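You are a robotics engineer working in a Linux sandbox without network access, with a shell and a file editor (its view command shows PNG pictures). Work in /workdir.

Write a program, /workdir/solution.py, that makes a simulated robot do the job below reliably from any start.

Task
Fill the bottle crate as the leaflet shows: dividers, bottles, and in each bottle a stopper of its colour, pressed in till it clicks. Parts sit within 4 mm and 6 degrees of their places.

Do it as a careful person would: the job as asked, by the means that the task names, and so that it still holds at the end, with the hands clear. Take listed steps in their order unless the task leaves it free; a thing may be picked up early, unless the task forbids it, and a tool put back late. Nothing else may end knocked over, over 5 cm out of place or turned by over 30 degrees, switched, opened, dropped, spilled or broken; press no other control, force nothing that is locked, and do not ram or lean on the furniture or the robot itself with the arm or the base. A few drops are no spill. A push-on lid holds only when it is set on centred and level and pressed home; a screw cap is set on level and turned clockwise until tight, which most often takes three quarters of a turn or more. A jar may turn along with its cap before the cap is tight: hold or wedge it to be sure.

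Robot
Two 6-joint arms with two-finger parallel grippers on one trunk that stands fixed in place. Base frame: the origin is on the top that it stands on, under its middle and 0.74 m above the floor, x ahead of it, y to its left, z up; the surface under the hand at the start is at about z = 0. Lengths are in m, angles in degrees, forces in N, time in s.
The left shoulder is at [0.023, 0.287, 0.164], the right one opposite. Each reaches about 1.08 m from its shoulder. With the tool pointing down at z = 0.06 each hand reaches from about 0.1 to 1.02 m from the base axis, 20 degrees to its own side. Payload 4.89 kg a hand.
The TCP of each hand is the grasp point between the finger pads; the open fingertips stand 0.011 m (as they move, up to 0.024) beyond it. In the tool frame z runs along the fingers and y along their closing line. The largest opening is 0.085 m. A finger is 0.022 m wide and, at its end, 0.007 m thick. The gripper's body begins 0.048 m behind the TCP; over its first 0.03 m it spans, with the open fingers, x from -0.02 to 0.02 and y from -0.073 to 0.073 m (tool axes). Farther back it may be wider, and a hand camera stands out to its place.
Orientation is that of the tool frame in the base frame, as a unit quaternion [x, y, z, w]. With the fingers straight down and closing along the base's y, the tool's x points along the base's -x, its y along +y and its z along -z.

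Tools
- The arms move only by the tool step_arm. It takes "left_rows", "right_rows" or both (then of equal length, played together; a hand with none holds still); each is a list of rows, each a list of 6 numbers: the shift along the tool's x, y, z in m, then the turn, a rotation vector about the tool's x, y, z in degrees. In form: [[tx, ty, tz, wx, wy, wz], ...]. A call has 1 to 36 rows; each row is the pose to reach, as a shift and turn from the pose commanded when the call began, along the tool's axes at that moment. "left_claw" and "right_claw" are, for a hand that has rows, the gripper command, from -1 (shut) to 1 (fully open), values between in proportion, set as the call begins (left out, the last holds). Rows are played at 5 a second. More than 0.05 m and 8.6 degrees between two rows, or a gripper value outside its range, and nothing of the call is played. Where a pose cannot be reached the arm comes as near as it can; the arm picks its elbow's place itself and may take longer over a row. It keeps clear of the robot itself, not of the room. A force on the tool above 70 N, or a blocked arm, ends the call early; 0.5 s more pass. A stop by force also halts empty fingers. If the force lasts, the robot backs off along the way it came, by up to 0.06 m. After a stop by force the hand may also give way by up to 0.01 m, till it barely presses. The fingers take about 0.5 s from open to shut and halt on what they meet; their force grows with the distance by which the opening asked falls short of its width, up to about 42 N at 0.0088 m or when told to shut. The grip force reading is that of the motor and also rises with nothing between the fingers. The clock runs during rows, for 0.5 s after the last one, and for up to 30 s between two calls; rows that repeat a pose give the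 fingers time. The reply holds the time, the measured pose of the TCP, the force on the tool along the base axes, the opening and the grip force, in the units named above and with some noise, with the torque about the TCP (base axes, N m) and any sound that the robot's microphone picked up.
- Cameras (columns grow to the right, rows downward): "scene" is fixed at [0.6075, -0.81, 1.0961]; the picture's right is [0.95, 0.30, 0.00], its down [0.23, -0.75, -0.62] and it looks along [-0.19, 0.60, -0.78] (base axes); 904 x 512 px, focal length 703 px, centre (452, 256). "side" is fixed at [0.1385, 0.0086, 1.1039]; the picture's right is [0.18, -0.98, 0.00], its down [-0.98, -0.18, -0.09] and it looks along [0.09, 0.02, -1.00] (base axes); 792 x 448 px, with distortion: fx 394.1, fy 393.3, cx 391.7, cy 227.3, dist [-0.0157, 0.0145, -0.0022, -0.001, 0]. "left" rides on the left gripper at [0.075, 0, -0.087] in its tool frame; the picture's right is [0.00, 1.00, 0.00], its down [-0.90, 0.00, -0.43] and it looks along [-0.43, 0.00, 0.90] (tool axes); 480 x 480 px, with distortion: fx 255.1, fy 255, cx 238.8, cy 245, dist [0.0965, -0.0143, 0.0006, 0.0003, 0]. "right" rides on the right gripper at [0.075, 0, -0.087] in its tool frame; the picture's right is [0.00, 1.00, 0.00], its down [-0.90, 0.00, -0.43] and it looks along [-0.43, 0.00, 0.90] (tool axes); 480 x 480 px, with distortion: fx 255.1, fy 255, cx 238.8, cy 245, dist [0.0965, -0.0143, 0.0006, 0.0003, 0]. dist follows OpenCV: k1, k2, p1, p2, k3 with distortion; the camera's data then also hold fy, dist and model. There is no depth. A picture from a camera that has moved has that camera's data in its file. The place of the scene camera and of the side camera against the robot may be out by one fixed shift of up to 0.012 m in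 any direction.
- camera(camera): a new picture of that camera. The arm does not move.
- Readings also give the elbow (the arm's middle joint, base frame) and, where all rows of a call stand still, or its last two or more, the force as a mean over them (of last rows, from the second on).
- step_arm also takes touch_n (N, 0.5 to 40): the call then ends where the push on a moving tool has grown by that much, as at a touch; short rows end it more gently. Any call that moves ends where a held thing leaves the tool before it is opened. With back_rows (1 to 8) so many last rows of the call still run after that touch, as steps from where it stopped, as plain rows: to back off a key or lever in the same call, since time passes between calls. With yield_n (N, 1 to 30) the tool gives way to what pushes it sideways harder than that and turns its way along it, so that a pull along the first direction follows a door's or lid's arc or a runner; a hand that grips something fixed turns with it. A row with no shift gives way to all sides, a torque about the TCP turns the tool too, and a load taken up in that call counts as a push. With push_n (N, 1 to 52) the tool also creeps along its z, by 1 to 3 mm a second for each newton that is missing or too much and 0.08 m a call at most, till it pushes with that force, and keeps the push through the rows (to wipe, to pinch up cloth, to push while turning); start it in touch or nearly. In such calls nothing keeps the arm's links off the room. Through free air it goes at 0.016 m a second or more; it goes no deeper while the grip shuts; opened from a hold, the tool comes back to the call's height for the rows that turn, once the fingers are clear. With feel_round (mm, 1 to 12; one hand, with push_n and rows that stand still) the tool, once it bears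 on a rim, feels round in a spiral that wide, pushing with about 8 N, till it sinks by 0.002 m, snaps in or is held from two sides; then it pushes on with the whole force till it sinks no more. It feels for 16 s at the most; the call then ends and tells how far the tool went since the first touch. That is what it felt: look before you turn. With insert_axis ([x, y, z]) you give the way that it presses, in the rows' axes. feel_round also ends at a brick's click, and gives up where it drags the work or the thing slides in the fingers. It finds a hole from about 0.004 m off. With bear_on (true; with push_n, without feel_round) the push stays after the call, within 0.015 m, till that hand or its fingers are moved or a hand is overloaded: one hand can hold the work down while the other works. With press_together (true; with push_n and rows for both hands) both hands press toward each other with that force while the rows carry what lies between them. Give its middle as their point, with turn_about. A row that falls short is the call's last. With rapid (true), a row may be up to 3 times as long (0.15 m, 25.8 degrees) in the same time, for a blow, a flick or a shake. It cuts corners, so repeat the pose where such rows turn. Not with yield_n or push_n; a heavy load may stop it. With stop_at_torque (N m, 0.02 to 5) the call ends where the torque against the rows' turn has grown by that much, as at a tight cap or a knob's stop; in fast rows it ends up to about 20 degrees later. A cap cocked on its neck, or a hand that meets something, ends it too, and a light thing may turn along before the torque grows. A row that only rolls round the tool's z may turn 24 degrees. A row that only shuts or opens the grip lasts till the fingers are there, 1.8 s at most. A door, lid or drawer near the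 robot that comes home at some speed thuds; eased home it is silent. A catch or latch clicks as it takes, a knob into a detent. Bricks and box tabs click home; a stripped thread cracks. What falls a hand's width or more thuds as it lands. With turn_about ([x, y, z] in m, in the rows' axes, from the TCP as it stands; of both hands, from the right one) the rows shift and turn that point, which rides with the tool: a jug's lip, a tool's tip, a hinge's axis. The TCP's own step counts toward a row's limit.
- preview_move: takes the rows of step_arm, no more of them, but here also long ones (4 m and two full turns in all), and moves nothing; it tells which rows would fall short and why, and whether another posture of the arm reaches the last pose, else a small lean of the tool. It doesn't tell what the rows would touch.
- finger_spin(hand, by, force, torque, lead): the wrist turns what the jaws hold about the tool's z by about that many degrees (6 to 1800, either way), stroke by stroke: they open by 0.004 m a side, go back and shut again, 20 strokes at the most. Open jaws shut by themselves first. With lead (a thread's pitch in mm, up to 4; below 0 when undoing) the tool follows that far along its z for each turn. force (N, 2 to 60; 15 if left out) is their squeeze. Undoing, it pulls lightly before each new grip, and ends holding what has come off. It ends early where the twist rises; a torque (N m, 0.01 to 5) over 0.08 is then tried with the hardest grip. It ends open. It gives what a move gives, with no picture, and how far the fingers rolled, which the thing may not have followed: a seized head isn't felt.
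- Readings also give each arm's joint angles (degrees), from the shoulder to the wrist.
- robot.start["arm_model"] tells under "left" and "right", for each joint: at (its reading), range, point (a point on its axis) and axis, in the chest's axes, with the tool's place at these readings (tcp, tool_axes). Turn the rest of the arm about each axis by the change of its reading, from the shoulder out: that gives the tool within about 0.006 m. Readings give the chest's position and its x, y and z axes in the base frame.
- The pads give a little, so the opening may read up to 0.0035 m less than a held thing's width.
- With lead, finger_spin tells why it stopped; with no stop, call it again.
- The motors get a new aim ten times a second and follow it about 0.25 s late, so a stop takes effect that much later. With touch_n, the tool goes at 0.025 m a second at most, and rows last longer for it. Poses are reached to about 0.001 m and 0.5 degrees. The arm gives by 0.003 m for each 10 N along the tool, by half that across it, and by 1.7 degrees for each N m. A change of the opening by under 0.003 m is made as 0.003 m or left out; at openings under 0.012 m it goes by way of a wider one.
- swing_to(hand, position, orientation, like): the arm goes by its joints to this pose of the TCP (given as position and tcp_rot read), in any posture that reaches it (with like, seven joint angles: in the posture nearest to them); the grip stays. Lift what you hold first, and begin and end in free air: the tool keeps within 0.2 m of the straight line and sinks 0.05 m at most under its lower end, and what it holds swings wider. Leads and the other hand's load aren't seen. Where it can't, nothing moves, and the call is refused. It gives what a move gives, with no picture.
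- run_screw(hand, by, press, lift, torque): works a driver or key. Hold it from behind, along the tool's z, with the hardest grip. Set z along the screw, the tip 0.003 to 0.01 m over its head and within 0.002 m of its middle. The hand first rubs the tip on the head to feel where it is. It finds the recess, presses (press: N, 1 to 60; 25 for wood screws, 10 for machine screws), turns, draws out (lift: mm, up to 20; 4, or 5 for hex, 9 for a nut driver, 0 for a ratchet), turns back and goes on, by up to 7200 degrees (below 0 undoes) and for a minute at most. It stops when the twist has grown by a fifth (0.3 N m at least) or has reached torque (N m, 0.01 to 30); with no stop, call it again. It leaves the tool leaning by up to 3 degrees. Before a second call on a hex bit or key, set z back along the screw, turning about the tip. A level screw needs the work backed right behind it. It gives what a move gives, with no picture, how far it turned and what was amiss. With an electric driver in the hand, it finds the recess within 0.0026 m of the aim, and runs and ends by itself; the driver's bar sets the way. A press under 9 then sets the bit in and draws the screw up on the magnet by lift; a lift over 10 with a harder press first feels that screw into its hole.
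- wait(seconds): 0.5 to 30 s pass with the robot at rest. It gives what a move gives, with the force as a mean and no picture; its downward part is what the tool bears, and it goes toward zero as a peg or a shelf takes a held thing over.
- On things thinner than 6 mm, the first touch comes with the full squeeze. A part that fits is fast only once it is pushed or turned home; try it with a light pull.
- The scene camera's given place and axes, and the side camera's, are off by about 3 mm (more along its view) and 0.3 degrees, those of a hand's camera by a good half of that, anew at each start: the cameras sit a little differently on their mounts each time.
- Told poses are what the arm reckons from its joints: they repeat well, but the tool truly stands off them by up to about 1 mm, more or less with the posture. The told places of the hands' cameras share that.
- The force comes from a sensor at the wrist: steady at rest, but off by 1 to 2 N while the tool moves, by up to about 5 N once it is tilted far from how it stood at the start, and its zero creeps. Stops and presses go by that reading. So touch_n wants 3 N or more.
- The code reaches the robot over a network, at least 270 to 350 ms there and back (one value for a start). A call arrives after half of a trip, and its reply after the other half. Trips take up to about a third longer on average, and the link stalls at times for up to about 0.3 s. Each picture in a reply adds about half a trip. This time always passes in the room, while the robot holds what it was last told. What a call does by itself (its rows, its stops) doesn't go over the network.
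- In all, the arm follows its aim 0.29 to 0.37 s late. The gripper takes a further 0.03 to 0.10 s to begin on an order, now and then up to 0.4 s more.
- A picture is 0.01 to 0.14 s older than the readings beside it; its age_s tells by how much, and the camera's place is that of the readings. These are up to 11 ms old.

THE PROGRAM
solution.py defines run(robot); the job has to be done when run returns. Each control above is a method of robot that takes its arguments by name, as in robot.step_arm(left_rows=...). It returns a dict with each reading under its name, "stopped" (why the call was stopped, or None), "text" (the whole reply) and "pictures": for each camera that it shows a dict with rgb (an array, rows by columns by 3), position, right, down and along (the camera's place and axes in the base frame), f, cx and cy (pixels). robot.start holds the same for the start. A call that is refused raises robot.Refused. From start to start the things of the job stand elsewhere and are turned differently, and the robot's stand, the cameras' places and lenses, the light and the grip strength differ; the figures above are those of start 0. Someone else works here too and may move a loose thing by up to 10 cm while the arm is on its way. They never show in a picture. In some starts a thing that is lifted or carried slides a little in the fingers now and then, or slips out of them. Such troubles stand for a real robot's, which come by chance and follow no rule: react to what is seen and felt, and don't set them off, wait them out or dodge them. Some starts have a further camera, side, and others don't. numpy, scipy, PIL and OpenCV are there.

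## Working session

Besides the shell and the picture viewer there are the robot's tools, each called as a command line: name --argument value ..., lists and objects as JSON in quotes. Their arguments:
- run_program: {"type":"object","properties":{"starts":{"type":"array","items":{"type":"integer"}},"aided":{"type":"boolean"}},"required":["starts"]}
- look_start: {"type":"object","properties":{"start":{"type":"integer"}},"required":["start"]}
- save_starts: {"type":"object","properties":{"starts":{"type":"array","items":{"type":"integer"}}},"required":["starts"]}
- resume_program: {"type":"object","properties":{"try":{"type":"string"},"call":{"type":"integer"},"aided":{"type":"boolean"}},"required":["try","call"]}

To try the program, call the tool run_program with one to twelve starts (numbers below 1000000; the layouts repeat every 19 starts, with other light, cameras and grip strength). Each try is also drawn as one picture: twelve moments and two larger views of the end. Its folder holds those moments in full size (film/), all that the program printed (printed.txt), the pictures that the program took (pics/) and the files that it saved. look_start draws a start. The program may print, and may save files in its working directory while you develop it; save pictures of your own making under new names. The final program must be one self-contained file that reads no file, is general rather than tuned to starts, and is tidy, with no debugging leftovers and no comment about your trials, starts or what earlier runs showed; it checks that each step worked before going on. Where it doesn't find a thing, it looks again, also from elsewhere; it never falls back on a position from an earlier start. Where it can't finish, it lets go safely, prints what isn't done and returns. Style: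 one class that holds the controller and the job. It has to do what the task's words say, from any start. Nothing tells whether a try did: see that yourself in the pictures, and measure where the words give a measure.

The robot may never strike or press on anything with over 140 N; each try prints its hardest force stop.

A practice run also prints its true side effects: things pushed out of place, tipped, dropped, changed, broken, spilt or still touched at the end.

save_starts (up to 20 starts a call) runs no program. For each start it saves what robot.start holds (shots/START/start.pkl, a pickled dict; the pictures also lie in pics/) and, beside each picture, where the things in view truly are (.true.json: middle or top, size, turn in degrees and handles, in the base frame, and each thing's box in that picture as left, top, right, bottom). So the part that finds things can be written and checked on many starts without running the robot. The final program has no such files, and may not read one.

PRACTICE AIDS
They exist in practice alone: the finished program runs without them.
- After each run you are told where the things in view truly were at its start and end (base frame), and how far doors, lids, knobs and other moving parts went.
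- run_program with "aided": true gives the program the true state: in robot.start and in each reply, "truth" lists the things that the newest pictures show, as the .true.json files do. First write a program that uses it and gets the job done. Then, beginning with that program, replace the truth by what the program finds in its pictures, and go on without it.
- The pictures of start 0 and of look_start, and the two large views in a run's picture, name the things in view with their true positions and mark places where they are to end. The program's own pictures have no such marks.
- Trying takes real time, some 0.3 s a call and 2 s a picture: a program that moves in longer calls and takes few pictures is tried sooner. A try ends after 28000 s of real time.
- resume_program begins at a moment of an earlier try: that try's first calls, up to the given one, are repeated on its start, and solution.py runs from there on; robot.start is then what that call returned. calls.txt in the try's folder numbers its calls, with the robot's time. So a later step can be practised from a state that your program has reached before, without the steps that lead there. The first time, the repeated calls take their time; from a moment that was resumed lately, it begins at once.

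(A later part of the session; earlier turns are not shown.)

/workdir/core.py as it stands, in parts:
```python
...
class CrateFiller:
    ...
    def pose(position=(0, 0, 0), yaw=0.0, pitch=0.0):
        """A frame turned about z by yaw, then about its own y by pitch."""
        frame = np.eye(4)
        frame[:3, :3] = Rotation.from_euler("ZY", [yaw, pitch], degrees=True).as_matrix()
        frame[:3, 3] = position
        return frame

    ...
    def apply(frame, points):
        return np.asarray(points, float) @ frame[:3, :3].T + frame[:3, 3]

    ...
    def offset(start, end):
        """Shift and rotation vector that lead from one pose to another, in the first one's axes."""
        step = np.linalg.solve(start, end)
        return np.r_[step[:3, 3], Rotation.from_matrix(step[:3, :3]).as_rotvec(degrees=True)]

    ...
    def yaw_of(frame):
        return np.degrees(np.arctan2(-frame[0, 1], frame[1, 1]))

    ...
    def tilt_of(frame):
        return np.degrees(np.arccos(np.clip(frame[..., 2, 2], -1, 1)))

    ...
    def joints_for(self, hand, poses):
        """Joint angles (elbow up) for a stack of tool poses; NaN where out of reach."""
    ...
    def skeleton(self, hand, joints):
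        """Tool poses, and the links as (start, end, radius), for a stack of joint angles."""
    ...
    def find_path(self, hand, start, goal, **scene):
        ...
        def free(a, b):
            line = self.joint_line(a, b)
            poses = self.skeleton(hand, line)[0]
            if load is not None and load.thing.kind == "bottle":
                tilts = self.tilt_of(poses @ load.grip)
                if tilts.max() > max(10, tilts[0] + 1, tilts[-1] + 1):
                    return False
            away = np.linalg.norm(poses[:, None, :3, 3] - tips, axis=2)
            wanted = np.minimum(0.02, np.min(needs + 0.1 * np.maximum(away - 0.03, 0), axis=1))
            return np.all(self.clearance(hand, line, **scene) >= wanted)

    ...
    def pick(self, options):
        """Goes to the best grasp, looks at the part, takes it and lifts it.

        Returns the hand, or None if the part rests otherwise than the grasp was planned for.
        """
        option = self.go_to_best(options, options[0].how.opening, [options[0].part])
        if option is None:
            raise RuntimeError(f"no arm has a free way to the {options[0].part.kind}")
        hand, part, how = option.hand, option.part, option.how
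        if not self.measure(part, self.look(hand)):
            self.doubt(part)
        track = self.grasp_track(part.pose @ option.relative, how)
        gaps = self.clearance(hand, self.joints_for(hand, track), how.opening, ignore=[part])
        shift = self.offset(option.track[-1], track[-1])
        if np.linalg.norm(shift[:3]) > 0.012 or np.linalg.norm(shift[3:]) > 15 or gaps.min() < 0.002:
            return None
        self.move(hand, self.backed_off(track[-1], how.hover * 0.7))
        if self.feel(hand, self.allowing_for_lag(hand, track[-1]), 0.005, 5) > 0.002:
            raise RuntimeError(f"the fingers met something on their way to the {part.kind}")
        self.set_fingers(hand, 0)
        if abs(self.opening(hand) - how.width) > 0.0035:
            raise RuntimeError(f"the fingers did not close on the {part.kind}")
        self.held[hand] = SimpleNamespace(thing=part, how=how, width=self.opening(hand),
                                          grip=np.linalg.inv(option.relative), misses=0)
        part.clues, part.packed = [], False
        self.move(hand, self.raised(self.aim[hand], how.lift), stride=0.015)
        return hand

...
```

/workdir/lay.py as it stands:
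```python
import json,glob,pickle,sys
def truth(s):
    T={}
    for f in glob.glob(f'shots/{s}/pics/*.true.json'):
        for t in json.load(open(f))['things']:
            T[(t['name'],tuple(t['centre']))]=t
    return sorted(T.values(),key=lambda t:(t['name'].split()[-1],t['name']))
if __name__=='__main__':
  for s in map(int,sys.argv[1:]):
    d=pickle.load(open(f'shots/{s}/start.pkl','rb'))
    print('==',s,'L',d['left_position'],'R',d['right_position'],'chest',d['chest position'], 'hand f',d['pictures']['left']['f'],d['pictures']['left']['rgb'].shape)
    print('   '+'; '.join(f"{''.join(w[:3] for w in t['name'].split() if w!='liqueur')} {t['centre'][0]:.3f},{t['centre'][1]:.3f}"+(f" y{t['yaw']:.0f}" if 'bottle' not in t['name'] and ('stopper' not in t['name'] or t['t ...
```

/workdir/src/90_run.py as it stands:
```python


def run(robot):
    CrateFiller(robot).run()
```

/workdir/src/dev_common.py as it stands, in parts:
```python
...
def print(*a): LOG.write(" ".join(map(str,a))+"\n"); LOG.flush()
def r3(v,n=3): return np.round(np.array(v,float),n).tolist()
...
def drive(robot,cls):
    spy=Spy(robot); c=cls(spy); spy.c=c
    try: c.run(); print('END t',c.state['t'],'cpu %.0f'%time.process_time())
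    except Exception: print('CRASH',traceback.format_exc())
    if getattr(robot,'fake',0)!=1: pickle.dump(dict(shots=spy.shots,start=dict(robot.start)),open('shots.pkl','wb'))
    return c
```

```bash
cd /workdir && cat src/dev_common.py src/dev_truth_only.py fake.py fk mk data.py
```

```text
import pickle, time, traceback, builtins
LOG=open("log.txt","w")
def print(*a): LOG.write(" ".join(map(str,a))+"\n"); LOG.flush()
def r3(v,n=3): return np.round(np.array(v,float),n).tolist()
class Spy:
    """logs calls, keeps pictures"""
    def __init__(s,robot):
        s.r=robot; s.start=robot.start; s.Refused=robot.Refused; s.shots=[]; s.truth=robot.start.get('truth'); s.c=None; s.n=0; s.state=robot.start
    def step_arm(s,**k):
        r=s.r.step_arm(**k); s.n+=1; s.state=r
        h='left' if 'left_rows' in k else 'right'
        extra=[l for l in r['text'].split('\n') if not re.match(r'(t:|left|right|chest|truth)',l)]
        o={a:b for a,b in k.items() if 'rows' not in a}
        tgt=s.c.displaced(s.c.aim[h],np.array(k[h+'_rows'][-1])); m=s.c.pose(r[h+'_position']); m[:3,:3]=Rotation.from_quat(r[h+'_tcp_rot']).as_matrix()
        print(f"    #{s.n} t{r['t']} {h[0]} n{len(k[h+'_rows'])}",{a:round(b,2) for a,b in o.items()},r[h+'_position'],'e',r3(s.c.offset(tgt,m)*[1e3,1e3,1e3,1,1,1],1),'F',r[h+'_wrist_force'],'w',r[h+'_gripper_width'],' | '.join(extra)[:300])
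        return r
    def camera(s,camera):
        r=s.r.camera(camera=camera); s.n+=1; s.truth=r.get('truth'); c=s.c
        p=dict(r['pictures'][camera]); 
        p['rgb']=None
        L=c.held[camera]
        s.shots.append(dict(n=s.n,hand=camera,pic=p,truth=s.truth,tag=getattr(c,'tag',''),caller=[f.name for f in traceback.extract_stack()[-4:-1]],
            state={k:v for k,v in c.state.items() if k not in('pictures','truth','arm_model','text')},
            things=[(t.kind,t.colour,t.pose.copy(),t.serial) for t in c.things],held=L and (L.thing.serial,L.grip.copy()),mount=c.mount[camera].copy()))
        print(f"    #{s.n} picture {len(s.shots)-1} {camera}")
        return r
    def preview_move(s,**k):
        r=s.r.preview_move(**k); s.n+=1
        if 'short' in r['text']: print('    PREVIEW',r['text'][:20],r['text'][r['text'].find('('):][:150])
        return r
    def __getattr__(s,k): return getattr(s.r,k)
def add(s,kind,colour,P):
    x=s.new_thing(kind,colour); x.pose=P; s.things.append(x); return x
class Logged:
    add=add
    def complete(s,seat):
        s.tag=f"{seat.kind} {seat.colour} {r3(seat.pose[:2,3])}"; print('STEP',s.tag,'cpu %.0f'%time.process_time()); return super().complete(seat)
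    def pick(s,options): print('  pick'); return super().pick(options)
    def insert(s,*a): print('  insert'); return super().insert(*a)
    def put_down(s,*a): print('  put_down'); return super().put_down(*a)
    def press_home(s,*a): print('  press'); return super().press_home(*a)
def drive(robot,cls):
    spy=Spy(robot); c=cls(spy); spy.c=c
    try: c.run(); print('END t',c.state['t'],'cpu %.0f'%time.process_time())
    except Exception: print('CRASH',traceback.format_exc())
    if getattr(robot,'fake',0)!=1: pickle.dump(dict(shots=spy.shots,start=dict(robot.start)),open('shots.pkl','wb'))
    return c
LYING={(0.28,-0.41):-83,(0.43,-0.25):-10,(0.26,-0.18):90}
class Truth(Logged,CrateFiller):
    def parse(s,t):
        w=t['name'].split(); kind=w[-1]; colour=w[0] if kind in('bottle','stopper') else None
        P=s.pose(t['centre'],t['yaw'])
        if kind=='stopper' and t['tilt']>30:
            P=s.pose(t['centre'],t.get('dir',LYING.get(tuple(np.round(t['centre'][:2],2)),t['yaw'])),t['tilt'])
        if kind in('crate','leaflet') and t['yaw']>0: P=s.pose(t['centre'],t['yaw']-180)
        return kind,colour,P@s.pose((0,0,-t['size'][2]/2))
    def study(s,view):
        view.seen=[]; s.view=view
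        for t in s.robot.truth:
            kind,colour,P=s.parse(t)
            if kind=='crate': s.walls=np.maximum(s.walls,[0.79,P[1,3]+0.66]); s.table_edges=np.array([[-.03,P[1,3]-.66],[.79,P[1,3]+.66]])
            c=[x for x in s.known(kind,colour) if x not in view.seen]
            d=[np.linalg.norm(x.pose[:3,3]-P[:3,3]) for x in c]
            full=len(s.known(kind,colour))>=(2 if kind in('bottle','stopper','divider') else 1)
            if c and (min(d)<0.03 or full):
                x=c[int(np.argmin(d))]
                if kind in('bottle','stopper','divider') and t['tilt']<30:
                    k=(s.yaw_of(x.pose)-t['yaw'])
                    P=P@s.pose(yaw=k if kind!='divider' else 180*round(k/180))
                if kind=='stopper' and t['tilt']>150: P=s.pose(P[:3,3],s.yaw_of(x.pose),180)
                held=any(l and l.thing is x for l in s.held.values())
                if min(d)>0.003 or (held and t['tilt']>2): print('  MOVED' if not held else '  SLID',t['name'],r3(x.pose[:3,3],4),'->',r3(P[:3,3]),'tilt',t['tilt'],'yaw',t['yaw'])
                if held: view.load=P,t
                else: x.pose=P
            else: x=s.add(kind,colour,P); print('  new',t['name'],t['centre'],t['tilt'])
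            view.seen.append(x)
    def calibrate(s,view): pass
    def measure(s,thing,view):
        print('  measure',thing.kind,r3(thing.pose[:3,3]),thing in view.seen); return True
    def measure_load(s,hand,view):
        L=s.held[hand]
        if hasattr(view,'load'):
            P,t=view.load; mid=np.array([0,0,t['size'][2]/2]); d=np.array(t['centre'])-s.apply(view.tool@L.grip,mid)
            print('  load offset',r3(d*1e3,1),'tilt',t['tilt'])
            if np.linalg.norm(d)>0.0015: L.grip=np.linalg.inv(view.tool)@s.pose(d)@view.tool@L.grip
def run(robot): return drive(robot,Truth)
"""kinematic stand-in for planner tests: python3 fake.py starts...  (>=100: random layouts)"""
import sys,pickle,os,numpy as np,copy,time
from types import SimpleNamespace as NS
from scipy.spatial.transform import Rotation as R
sys.path.insert(0,'/workdir')
import lay,data
class Refused(Exception): pass
SIZE=dict(crate=[.204,.142,.07],block=[.17,.118,.02],rack=[.1,.096,.026],leaflet=[.42,.193,.265],bottle=[.05,.05,.15],stopper=[.03,.03,.03],divider=[.127,.006,.064])
def layout(s):
    if os.path.exists(f'/workdir/layouts/{s}.pkl'): return pickle.load(open(f'/workdir/layouts/{s}.pkl','rb'))
    return data.alltruth(data.load(s)) if s in data.runs() else None
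class Fake:
    fake=1; Refused=Refused
    def __init__(s,S,start,truth):
        s.start=start; s.k=S.Truth(NS(start=start)); s.state={k:v for k,v in start.items() if k not in('pictures','truth')}
        s.cmd={h:s.k.measured(h) for h in s.k.HANDS}; s.T=[]; s.held={}; s.t=0; s.mingap=1
        for t in truth:
            kind,col,P=s.k.parse(t); x=s.k.add(kind,col,P); x.name=t['name']; x.size=t['size']
        s.k.walls=np.array([.81,s.k.known('crate')[0].pose[1,3]+.68])
    def step_arm(s,**k):
        h='left' if 'left_rows' in k else 'right'; rows=np.array(k[h+'_rows']); c=s.k
        stop='touch_n' in k and s.state[h+'_gripper_width']<.003 and h not in s.held
        if stop: rows=rows[:-2]
        P=np.array([s.cmd[h]]+[c.displaced(s.cmd[h],r) for r in rows])
        for a,b in zip(P,P[1:]):
            o=c.offset(a,b)
            if np.linalg.norm(o[:3])>.05 or np.linalg.norm(o[3:])>8.6: raise Refused('row too long')
        q=c.joints_for(h,P); text=''
        if np.isnan(q).any(): raise Exception('unreachable row')
        if np.abs(np.diff(q,axis=0)).max()>40: print('JUMP',h,np.round(q))
        s.cmd[h]=P[-1]; s.t+=len(rows)*.2+1
        st=s.state=dict(s.state); c.state=st
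        if h+'_claw' in k:
            w=(k[h+'_claw']+1)/2*.085; s.held.pop(h,None)
            if w<.003:
                for x in c.things:
                    pt={'bottle':.145,'stopper':.022,'divider':.048}.get(x.kind)
                    if pt is None: continue
                    l=np.linalg.solve(P[-1],x.pose@[0,0,pt,1])
                    if abs(l[0])<(.04 if x.kind=='divider' else .012) and abs(l[1])<.008 and -.01<l[2]<.03 and st[h+'_gripper_width']>x.size[1]*.5+.012 and 'n' not in k and len(rows)==3:
                        s.held[h]=(x,np.linalg.solve(P[-1],x.pose)); w=.006 if x.kind=='divider' else .03
            st[h+'_gripper_width']=w
        if h in s.held: s.held[h][0].pose=P[-1]@s.held[h][1]
        if len(rows)>3 and 'touch_n' not in k and 'push_n' not in k and np.linalg.norm(rows[-1][:3])>.1:
            g=c.clearance(h,q[1:],load=h in s.held and NS(thing=s.held[h][0],grip=s.held[h][1]) or None).min()
            if g<s.mingap: s.mingap=g
        if k.get('push_n',0)>20: text='heard: snap'
        st.update({h+'_position':np.round(P[-1][:3,3],4).tolist(),h+'_tcp_rot':R.from_matrix(P[-1][:3,:3]).as_quat().tolist(),h+'_joint angles':np.insert(q[-1],2,0).tolist(),'stopped':'touch' if stop else None,'text':text,'t':round(s.t,1)})
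        return st
    def preview_move(s,**k): return dict(text='ok')
    def camera(s,camera):
        c=s.k; h=camera; v=c.view_from(h,c.joints(h),s.cmd[h]); T=[]; s.t+=.6
        for x in c.things:
            if x.kind in('bottle','stopper','divider') and not any(x is y[0] for y in s.held.values()) and x.pose[2,3]<.002 and c.tilt_of(x.pose)<10: x.pose[2,3]=0
            m=c.apply(x.pose,[0,0,x.size[2]/2]); pts=np.r_[[m],c.shapes_of([x])[0] if x.kind in('leaflet','crate') else [m]]
            if c.sample(v.free,c.project(v,pts)[None]).max()>.5:
                tilt=int(round(c.tilt_of(x.pose))); T.append(dict(name=x.name,centre=m.tolist(),size=x.size,yaw=float(c.yaw_of(x.pose)),tilt=tilt,dir=np.degrees(np.arctan2(x.pose[1,2],x.pose[0,2]))))
        return dict(pictures={h:dict(position=v.lens[:3,3],right=v.lens[:3,0],down=v.lens[:3,1],along=v.lens[:3,2],rgb=None)},truth=T)
def complete_truth(s):
    T=layout(s) or lay.truth(s); names=[t['name'] for t in T]
    if 'bottle crate' not in names:
        cy={6:-.06,10:-.06,11:-.01,12:-.01,15:-.06,16:-.01}[s]; T.append(dict(name='bottle crate',centre=[.31 if s==6 else .36,cy,.035],size=SIZE['crate'],yaw=-90,tilt=0))
    return T
if __name__=='__main__':
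    import solution as S
    for s in map(int,sys.argv[1:]):
        start=pickle.load(open(f'/workdir/shots/{s%19}/start.pkl','rb')); t0=time.process_time()
        S.LOG=open(f'/workdir/v/fake{s}.txt','w'); f=Fake(S,start,complete_truth(s)); c=S.run(f); L=open(f'/workdir/v/fake{s}.txt').read().split('\n')
        first=[i for i,l in enumerate(L) if l.startswith('STEP')]
        print(s,'t',c.state['t'],'cpu %.0f'%(time.process_time()-t0),'survey pics',sum('picture' in l for l in L[:first[0] if first else None]),'mingap %.3f'%f.mingap,'put_down',sum('put_down' in l for l in L),sorted({l for l in L if l.startswith(('Trying','Not done','CRASH'))}),flush=True)
#!/bin/bash
cd /workdir; export OMP_NUM_THREADS=1; ./mk truth
if [ $# = 0 ]; then set -- $(seq 0 18); fi
echo "$@" | tr ' ' '\n' | xargs -P2 -n2 python3 fake.py 2>&1 | sort -n | cut -c1-260
#!/bin/bash
# usage: ./mk [devtail]
cd /workdir
cat src/[0-8]*.py > core.py
if [ -n "$1" ]; then cat core.py src/dev_$1.py > solution.py; else cat core.py src/90_run.py > solution.py; fi
python3 -m py_compile solution.py
import pickle,glob,re,numpy as np,cv2
def runs():
    out={}
    for f in sorted(glob.glob('runs/00[57]_start*/shots.pkl')):
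        out[int(re.search(r'start(\d+)',f).group(1))]=f
    return dict(sorted(out.items()))
def load(s): return pickle.load(open(runs()[s],'rb'))
def alltruth(d):
    T={}
    for r in [d['start']]+d['shots']:
        for t in r['truth']:
            if not any(u['name']==t['name'] and np.linalg.norm(np.subtract(u['centre'],t['centre']))<.01 for u in T.values()): T[len(T)]=t
    return list(T.values())
def bgr(p): return np.ascontiguousarray(p['rgb'][...,::-1])
from types import SimpleNamespace
def filler(d,cls=None):
    import core
    c=(cls or core.CrateFiller)(SimpleNamespace(start=d['start']))
    for h in c.HANDS:
        v=c.view_from(h,c.joints(h),c.measured(h)); v.rgb=d['start']['pictures'][h]['rgb']; c.calibrate(v)
    return c
def mkview(c,sh):
    c.state=sh['state']; h=sh['hand']; p=sh['pic']
    v=c.view_from(h,c.joints(h),c.lens_pose(p)@np.linalg.inv(c.told_mount[h])); v.rgb=p['rgb']; return v
PAL={'table':(50,50,70),'divider':(0,110,255),'wood':(255,120,0),'paper':(150,150,150),'red':(0,0,255),'green':(0,220,0),'cream':(255,255,255)}
def classimg(v):
    im=np.zeros(v.rgb.shape,np.float32)
    for k,col in PAL.items():
        m=v.maps[k][...,None]; im=im*(1-m)+m*np.array(col)
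    im[~v.free]*=0.3
    return np.uint8(im)
def compare(c,T):
    """matches things with truth: returns list of (name, err mm, tilt pair), missing, ghosts"""
    out=[];miss=[];used=[]
    for t in T:
        w=t['name'].split(); kind=w[-1]; col=w[0] if kind in('bottle','stopper') else None
        C=[x for x in c.known(kind,col) if x not in used]
        d=[np.array(t['centre'])-c.apply(x.pose,[0,0,t['size'][2]/2]) for x in C]
        n=[np.linalg.norm(v) for v in d]
        if C and min(n)<(0.08 if kind=='leaflet' else 0.03):
            i=int(np.argmin(n)); x=C[i]; used.append(x)
            out.append((kind,col,np.round(-d[i]*1e3,1),round(float((c.yaw_of(x.pose)-t['yaw']+90)%180-90),1),int(round(c.tilt_of(x.pose))),t['tilt'],x))
        else: miss.append((t['name'],t['centre'][:2]))
    return out,miss,[(x.kind,x.colour,np.round(x.pose[:2,3],2).tolist(),int(c.tilt_of(x.pose))) for x in c.things if x not in used]
def overlay(c,v,things=None):
    im=np.ascontiguousarray(np.uint8(255*(v.rgb[...,::-1]/255)**0.8))
    for x in things or c.things:
        for sh in c.shapes_of([x]):
            if np.max((sh-v.lens[:3,3])@v.lens[:3,2])>0:
                cv2.polylines(im,[cv2.convexHull(np.int32(np.clip(c.project(v,sh),-3000,3000)*16))],True,(255,255,0) if x.kind!='stopper' else (255,0,255),1,cv2.LINE_AA,4)
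    return im
def job(path):
    """full-job recording with pictures attached"""
    d=pickle.load(open(path+'/shots.pkl','rb')); files=[f for f in sorted(glob.glob(path+'/pics/*.png')) if not f.split('/')[-1].startswith('000')]
    for sh,f in zip(d['shots'],files): sh['pic']['rgb']=cv2.imread(f)[...,::-1].copy(); sh['file']=f
    return d
def restore(c,sh):
    """puts the recorded map into a filler; returns the view"""
    c.things=[]
    for kind,col,P,serial in sh['things']: x=c.new_thing(kind,col); x.pose=P.copy(); x.serial=serial; c.things.append(x)
    c.held=dict.fromkeys(c.HANDS); h=sh['hand']
    v=mkview(c,sh)
    if sh['held']:
        x=[t for t in c.things if t.serial==sh['held'][0]][0]; c.held[h]=SimpleNamespace(thing=x,grip=sh['held'][1].copy(),width=c.opening(h)); x.pose=v.tool@c.held[h].grip
    for x in c.things:
        x.packed=x.kind in('divider','bottle','stopper') and x not in c.loads() and any(np.all(np.abs(np.linalg.solve(k.pose,x.pose)[:2,3])<c.CRATE[:2]/2) for k in c.known('crate'))
    for k in c.known('crate'): c.crate_frame=k.pose
    c.classify(v); c.chart(v); return v
def zoom(im,centre,w,s):
    x,y=np.clip(np.int32(centre)-w//2,0,np.array(im.shape[1::-1])-w); return cv2.resize(im[y:y+w,x:x+w],None,fx=s,fy=s,interpolation=cv2.INTER_CUBIC),np.array([x,y])
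```

```bash
cd /workdir && python3 - <<'EOF'
import re
def sub(f,a,b,n=1):
    s=open(f).read(); assert s.count(a)>=1,(f,a); open(f,'w').write(s.replace(a,b) if n==0 else s.replace(a,b,n))
sub('src/10_arm.py',"""            poses = self.skeleton(hand, line)[0]
            if load is not None and""","""            poses = self.skeleton(hand, line)[0]
            if not np.allclose(self.joints_for(hand, poses[1:]), line[1:], atol=1):
                return False
            if load is not None and""")
sub('src/50_job.py',"self.joints_for(hand, track), how.opening, ignore=[part])","self.joints_for(hand, track), how.opening, ignore=[part], other=None)")
EOF
cat > src/dev_real_only.py <<'EOF'
class Real(Logged,CrateFiller):
    def true_of(s,thing,far=0.04):
        T=s.robot.truth or []
        C=[t for t in T if t['name'].split()[-1]==thing.kind and thing.colour in(None,t['name'].split()[0])]
        d=[s.apply(thing.pose,[0,0,t['size'][2]/2])-t['centre'] for t in C]
        if not d: return None,None
        i=int(np.argmin([np.linalg.norm(v) for v in d]))
        return (C[i],d[i]) if np.linalg.norm(d[i])<far*(2 if thing.kind=='leaflet' else 1) else (None,None)
    def err(s,thing):
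        t,d=s.true_of(thing)
        if t is None: return 'notruth'
        e=f"err {r3(d*1e3,1)} tilt {s.tilt_of(thing.pose):.1f}/{t['tilt']}"
        if thing.kind in('crate','divider'): e+=f" dyaw {(s.yaw_of(thing.pose)-t['yaw']+90)%180-90:.1f}"
        return e
    def study(s,view):
        before=list(s.things); super().study(view)
        nm=lambda x:f"{x.colour or ''} {x.kind}#{x.serial} {r3(x.pose[:2,3])}"
        for x in before:
            if x not in s.things: print('      gone',nm(x),s.err(x))
        for x in s.things:
            if x not in before: print('      new',nm(x),s.err(x),'GHOST' if s.robot.truth and s.true_of(x)[0] is None else '')
    def measure(s,thing,view):
        b=thing.pose.copy(); view.share=-1; ok=super().measure(thing,view)
        print(f"  measure {thing.kind}#{thing.serial} {ok} share {view.share:.2f} moved {r3((thing.pose-b)[:3,3]*1e3,1)}",s.err(thing)); return ok
    def measure_load(s,hand,view):
        L=s.held[hand]; b=L.grip.copy(); r=super().measure_load(hand,view)
        print(f"  measure_load {L.thing.kind} share {view.share:.2f} change {r3(s.offset(b,L.grip)*[1e3,1e3,1e3,1,1,1],1)}",s.err(L.thing)); return r
    def calibrate(s,view):
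        super().calibrate(view); print('  calibrate',view.hand,'%.2f'%s.mount_trust[view.hand],r3(s.offset(s.told_mount[view.hand],s.mount[view.hand])*[1e3,1e3,1e3,1,1,1],1))
def run(robot): return drive(robot,Real)
EOF
cat > mk <<'EOF'
#!/bin/bash
# usage: ./mk [devtail]
cd /workdir
cat src/[0-8]*.py > core.py
if [ -n "$1" ]; then cat core.py src/dev_common.py src/dev_$1_only.py > solution.py; else cat core.py src/90_run.py > solution.py; fi
python3 -m py_compile solution.py
EOF
./fk; ./mk real
```

```text
Still running in the background as job /tmp/bash_jobs.1000/61238b5fb871 (pid 3999).
```

```bash
cat /tmp/bash_jobs.1000/61238b5fb871/stdout /tmp/bash_jobs.1000/61238b5fb871/stderr; cd /workdir; tail -3 solution.py
```

```text
0 t 608.4 cpu 12 survey pics 7 mingap 0.001 put_down 0 []
1 t 573.2 cpu 10 survey pics 7 mingap 0.005 put_down 0 []
2 t 211.8 cpu 824 survey pics 7 mingap 0.014 put_down 0 ['Not done: red bottle, green bottle, green bottle, cream stopper, cream stopper, red stopper, red stopper, green stopper, green stopper.', 'Trying again: no arm has a free way to the bottle.']
3 t 639.2 cpu 11 survey pics 7 mingap 0.004 put_down 2 []
4 t 565.6 cpu 9 survey pics 7 mingap 0.015 put_down 0 []
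5 t 582.4 cpu 8 survey pics 8 mingap 0.005 put_down 0 []
6 t 569.0 cpu 11 survey pics 8 mingap 0.010 put_down 0 []
7 t 572.8 cpu 9 survey pics 7 mingap 0.015 put_down 0 []
8 t 571.0 cpu 9 survey pics 8 mingap 0.008 put_down 0 []
9 t 564.8 cpu 9 survey pics 7 mingap 0.015 put_down 0 []
10 t 570.0 cpu 8 survey pics 7 mingap -0.010 put_down 0 []
11 t 565.0 cpu 8 survey pics 7 mingap 0.014 put_down 0 []
12 t 74.2 cpu 2 survey pics 8 mingap 0.025 put_down 0 ['Not done: divider, cream bottle, cream bottle, red bottle, red bottle, green bottle, green bottle, cream stopper, cream stopper, red stopper, red stopper, green stopper, green stopper.', 'Trying again: no
13 t 613.0 cpu 28 survey pics 7 mingap -0.037 put_down 1 ["Trying again: no free way to the bottle's seat."]
14 t 546.6 cpu 10 survey pics 7 mingap 0.013 put_down 0 ['CRASH Traceback (most recent call last):']
15 t 562.6 cpu 8 survey pics 7 mingap -0.020 put_down 0 []
16 t 566.2 cpu 9 survey pics 7 mingap 0.015 put_down 0 []
17 t 585.0 cpu 9 survey pics 8 mingap 0.011 put_down 0 []
18 t 576.8 cpu 8 survey pics 7 mingap 0.015 put_down 0 []
    def calibrate(s,view):
        super().calibrate(view); print('  calibrate',view.hand,'%.2f'%s.mount_trust[view.hand],r3(s.offset(s.told_mount[view.hand],s.mount[view.hand])*[1e3,1e3,1e3,1,1,1],1))
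def run(robot): return drive(robot,Real)
```

run_program --starts '[4,9,1,7]' --aided true

```text
start 4: the program ran to its end; ended at 290 s after 156 calls; force stops 0; side effects: none; picture: runs/011_start4/film.png
truly, at the start (base frame, m): slotted divider middle [0.528, -0.208, 0.044], turned -31.0 degrees; slotted divider middle [0.499, -0.255, 0.044], turned -31.0 degrees; cream liqueur bottle middle [0.269, 0.092, 0.075], turned 120.0 degrees; cream liqueur bottle middle [0.259, 0.324, 0.075], turned -70.0 degrees; red liqueur bottle middle [0.192, 0.194, 0.075], turned -164.0 degrees; red liqueur bottle middle [0.438, 0.023, 0.075], turned 69.0 degrees; green liqueur bottle middle [0.167, 0.063, 0.075], turned -145.0 degrees; green liqueur bottle middle [0.389, 0.149, 0.075], turned -64.0 degrees; cream stopper middle [0.016, -0.124, 0.015], turned -173.0 degrees; cream stopper middle [0.476, -0.05, 0.015], turned -23.0 degrees; red stopper middle [0.123, -0.059, 0.015], turned 3.0 degrees; red stopper middle [0.405, -0.375, 0.015], turned 117.0 degrees; green stopper middle [0.374, -0.238, 0.015], turned -119.0 degrees; green stopper middle [0.149, -0.325, 0.015], turned -96.0 degrees; leaflet middle [0.619, 0.125, 0.133], turned -89.0 degrees; divider rack middle [0.514, -0.232, 0.013], turned -31.0 degrees
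truly, at the end (base frame, m): slotted divider middle [0.578, -0.6, 0.063], turned -135.0 degrees; slotted divider middle [0.367, 0.318, 0.003], turned -135.0 degrees; cream liqueur bottle middle [0.269, 0.092, 0.075], turned 120.0 degrees; cream liqueur bottle middle [0.259, 0.324, 0.075], turned -70.0 degrees; red liqueur bottle middle [0.192, 0.194, 0.075], turned -164.0 degrees; red liqueur bottle middle [0.438, 0.023, 0.075], turned 69.0 degrees; green liqueur bottle middle [0.167, 0.063, 0.075], turned -145.0 degrees; green liqueur bottle middle [0.389, 0.149, 0.075], turned -64.0 degrees; cream stopper middle [0.016, -0.124, 0.015], turned -173.0 degrees; cream stopper middle [0.476, -0.05, 0.015], turned -23.0 degrees; red stopper middle [0.123, -0.059, 0.015], turned 3.0 degrees; red stopper middle [0.405, -0.375, 0.015], turned 117.0 degrees; green stopper middle [0.374, -0.238, 0.015], turned -119.0 degrees; leaflet middle [0.619, 0.125, 0.133], turned -89.0 degrees; boldo box middle [0.28, -1.09, 0.015], turned -82.0 degrees; bottle crate middle [0.309, -0.059, 0.035], turned -90.0 degrees

start 9: the program ran to its end; ended at 732 s after 359 calls; force stops 0; side effects: none; picture: runs/011_start9/film.png
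truly, at the start (base frame, m): slotted divider middle [0.563, -0.182, 0.044], turned 29.0 degrees; slotted divider middle [0.59, -0.231, 0.044], turned 29.0 degrees; cream liqueur bottle middle [0.162, -0.15, 0.075], turned -94.0 degrees; cream liqueur bottle middle [0.458, 0.362, 0.075], turned -156.0 degrees; red liqueur bottle middle [0.267, 0.269, 0.075], turned -49.0 degrees; red liqueur bottle middle [0.434, 0.248, 0.075], turned -76.0 degrees; green liqueur bottle middle [0.424, 0.17, 0.075], turned -179.0 degrees; green liqueur bottle middle [0.191, -0.043, 0.075], turned 130.0 degrees; cream stopper middle [0.404, -0.161, 0.015], turned 113.0 degrees; cream stopper middle [0.282, -0.16, 0.015], turned -46.0 degrees; red stopper middle [0.489, -0.329, 0.015], turned -101.0 degrees; red stopper middle [0.112, -0.309, 0.015], turned 157.0 degrees; green stopper middle [0.552, -0.106, 0.015], turned 106.0 degrees; green stopper middle [0.199, -0.218, 0.015], turned -14.0 degrees; divider rack middle [0.576, -0.207, 0.013], turned 29.0 degrees; leaflet middle [0.631, 0.19, 0.133], turned -86.0 degrees
truly, at the end (base frame, m): slotted divider middle [0.359, -0.04, 0.04], turned 0.0 degrees; slotted divider middle [0.36, 0.022, 0.04], turned 180.0 degrees; cream liqueur bottle middle [0.391, 0.052, 0.083], turned -60.0 degrees; cream liqueur bottle middle [0.331, 0.053, 0.083], turned 162.0 degrees; red liqueur bottle middle [0.33, -0.009, 0.083], turned -89.0 degrees; red liqueur bottle middle [0.39, -0.01, 0.083], turned -77.0 degrees; green liqueur bottle middle [0.33, -0.071, 0.083], turned 144.0 degrees; green liqueur bottle middle [0.39, -0.07, 0.083], turned 147.0 degrees; cream stopper middle [0.331, 0.053, 0.159], turned 44.0 degrees; cream stopper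 middle [0.391, 0.052, 0.159], turned 12.0 degrees; red stopper middle [0.39, -0.01, 0.159], turned -87.0 degrees; red stopper middle [0.33, -0.009, 0.159], turned -177.0 degrees; green stopper middle [0.39, -0.07, 0.159], turned 35.0 degrees; green stopper middle [0.33, -0.071, 0.159], turned 9.0 degrees; bottle crate middle [0.36, -0.009, 0.035], turned -90.0 degrees

start 1: the program ran to its end; ended at 219 s after 118 calls; force stops 0; side effects: none; picture: runs/011_start1/film.png
truly, at the start (base frame, m): slotted divider middle [0.523, -0.112, 0.044], turned -5.0 degrees; slotted divider middle [0.519, -0.168, 0.044], turned -5.0 degrees; cream liqueur bottle middle [0.208, -0.076, 0.075], turned -72.0 degrees; cream liqueur bottle middle [0.235, 0.33, 0.075], turned 3.0 degrees; red liqueur bottle middle [0.419, 0.319, 0.075], turned 69.0 degrees; red liqueur bottle middle [0.178, 0.382, 0.075], turned 176.0 degrees; green liqueur bottle middle [0.324, 0.29, 0.075], turned -178.0 degrees; green liqueur bottle middle [0.217, 0.147, 0.075], turned 85.0 degrees; cream stopper middle [0.385, -0.059, 0.015], turned -160.0 degrees; cream stopper middle [0.52, -0.259, 0.015], turned -161.0 degrees; red stopper middle [0.213, 0.021, 0.015], turned 131.0 degrees; red stopper middle [0.609, -0.033, 0.015], turned -74.0 degrees; green stopper middle [0.099, -0.113, 0.015], turned -15.0 degrees; green stopper middle [0.486, 0.109, 0.015], turned 135.0 degrees; leaflet middle [0.636, 0.218, 0.133], turned -85.0 degrees; divider rack middle [0.521, -0.14, 0.013], turned -5.0 degrees
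truly, at the end (base frame, m): slotted divider middle [0.361, 0.121, 0.04], turned 0.0 degrees; slotted divider middle [0.126, 0.1, 0.003], turned 165.0 degrees; cream liqueur bottle middle [0.208, -0.076, 0.075], turned -72.0 degrees; cream liqueur bottle middle [0.235, 0.33, 0.075], turned 3.0 degrees; red liqueur bottle middle [0.419, 0.319, 0.075], turned 69.0 degrees; red liqueur bottle middle [0.178, 0.382, 0.075], turned 176.0 degrees; green liqueur bottle middle [0.324, 0.29, 0.075], turned -178.0 degrees; green liqueur bottle middle [0.217, 0.147, 0.075], turned 85.0 degrees; cream stopper middle [0.385, -0.059, 0.015], turned -160.0 degrees; cream stopper middle [0.52, -0.259, 0.015], turned -161.0 degrees; red stopper middle [0.213, 0.021, 0.015], turned 131.0 degrees; red stopper middle [0.609, -0.033, 0.015], turned -74.0 degrees; green stopper middle [0.099, -0.113, 0.015], turned -15.0 degrees; green stopper middle [0.486, 0.109, 0.015], turned 135.0 degrees; bottle crate middle [0.361, 0.09, 0.035], turned -90.0 degrees; leaflet middle [0.636, 0.218, 0.133], turned -85.0 degrees

start 7: the program ran to its end; ended at 218 s after 113 calls; force stops 0; side effects: none; picture: runs/011_start7/film.png
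truly, at the start (base frame, m): slotted divider middle [0.487, -0.328, 0.044], turned -17.0 degrees; slotted divider middle [0.47, -0.382, 0.044], turned -17.0 degrees; cream liqueur bottle middle [0.378, 0.211, 0.075], turned -17.0 degrees; cream liqueur bottle middle [0.098, 0.083, 0.075], turned 113.0 degrees; red liqueur bottle middle [0.185, 0.053, 0.075], turned -30.0 degrees; red liqueur bottle middle [0.412, 0.052, 0.075], turned -105.0 degrees; green liqueur bottle middle [0.495, 0.024, 0.075], turned -174.0 degrees; green liqueur bottle middle [0.263, 0.26, 0.075], turned 98.0 degrees; cream stopper middle [0.459, -0.457, 0.015], turned -138.0 degrees; cream stopper middle [0.485, -0.201, 0.015], turned 116.0 degrees; red stopper middle [0.336, -0.25, 0.015], turned 125.0 degrees; red stopper middle [0.447, -0.257, 0.015], turned 34.0 degrees; green stopper middle [0.155, -0.138, 0.015], turned -14.0 degrees; green stopper middle [0.265, -0.256, 0.015], turned 58.0 degrees; leaflet middle [0.661, 0.035, 0.133], turned -94.0 degrees; divider rack middle [0.478, -0.355, 0.013], turned -17.0 degrees
truly, at the end (base frame, m): slotted divider middle [0.298, 0.064, 0.003], turned 180.0 degrees; slotted divider middle [0.3, 0.081, 0.009], turned 180.0 degrees; cream liqueur bottle middle [0.378, 0.211, 0.075], turned -17.0 degrees; cream liqueur bottle middle [0.098, 0.083, 0.075], turned 113.0 degrees; red liqueur bottle middle [0.185, 0.053, 0.075], turned -30.0 degrees; red liqueur bottle middle [0.412, 0.052, 0.075], turned -105.0 degrees; green liqueur bottle middle [0.495, 0.024, 0.075], turned -174.0 degrees; green liqueur bottle middle [0.263, 0.26, 0.075], turned 98.0 degrees; cream stopper middle [0.459, -0.457, 0.015], turned -138.0 degrees; cream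 stopper middle [0.485, -0.201, 0.015], turned 116.0 degrees; red stopper middle [0.336, -0.25, 0.015], turned 125.0 degrees; red stopper middle [0.447, -0.257, 0.015], turned 34.0 degrees; green stopper middle [0.155, -0.138, 0.015], turned -14.0 degrees; green stopper middle [0.265, -0.256, 0.015], turned 58.0 degrees; leaflet middle [0.661, 0.035, 0.133], turned -94.0 degrees; bottle crate middle [0.36, -0.11, 0.035], turned -90.0 degrees
```

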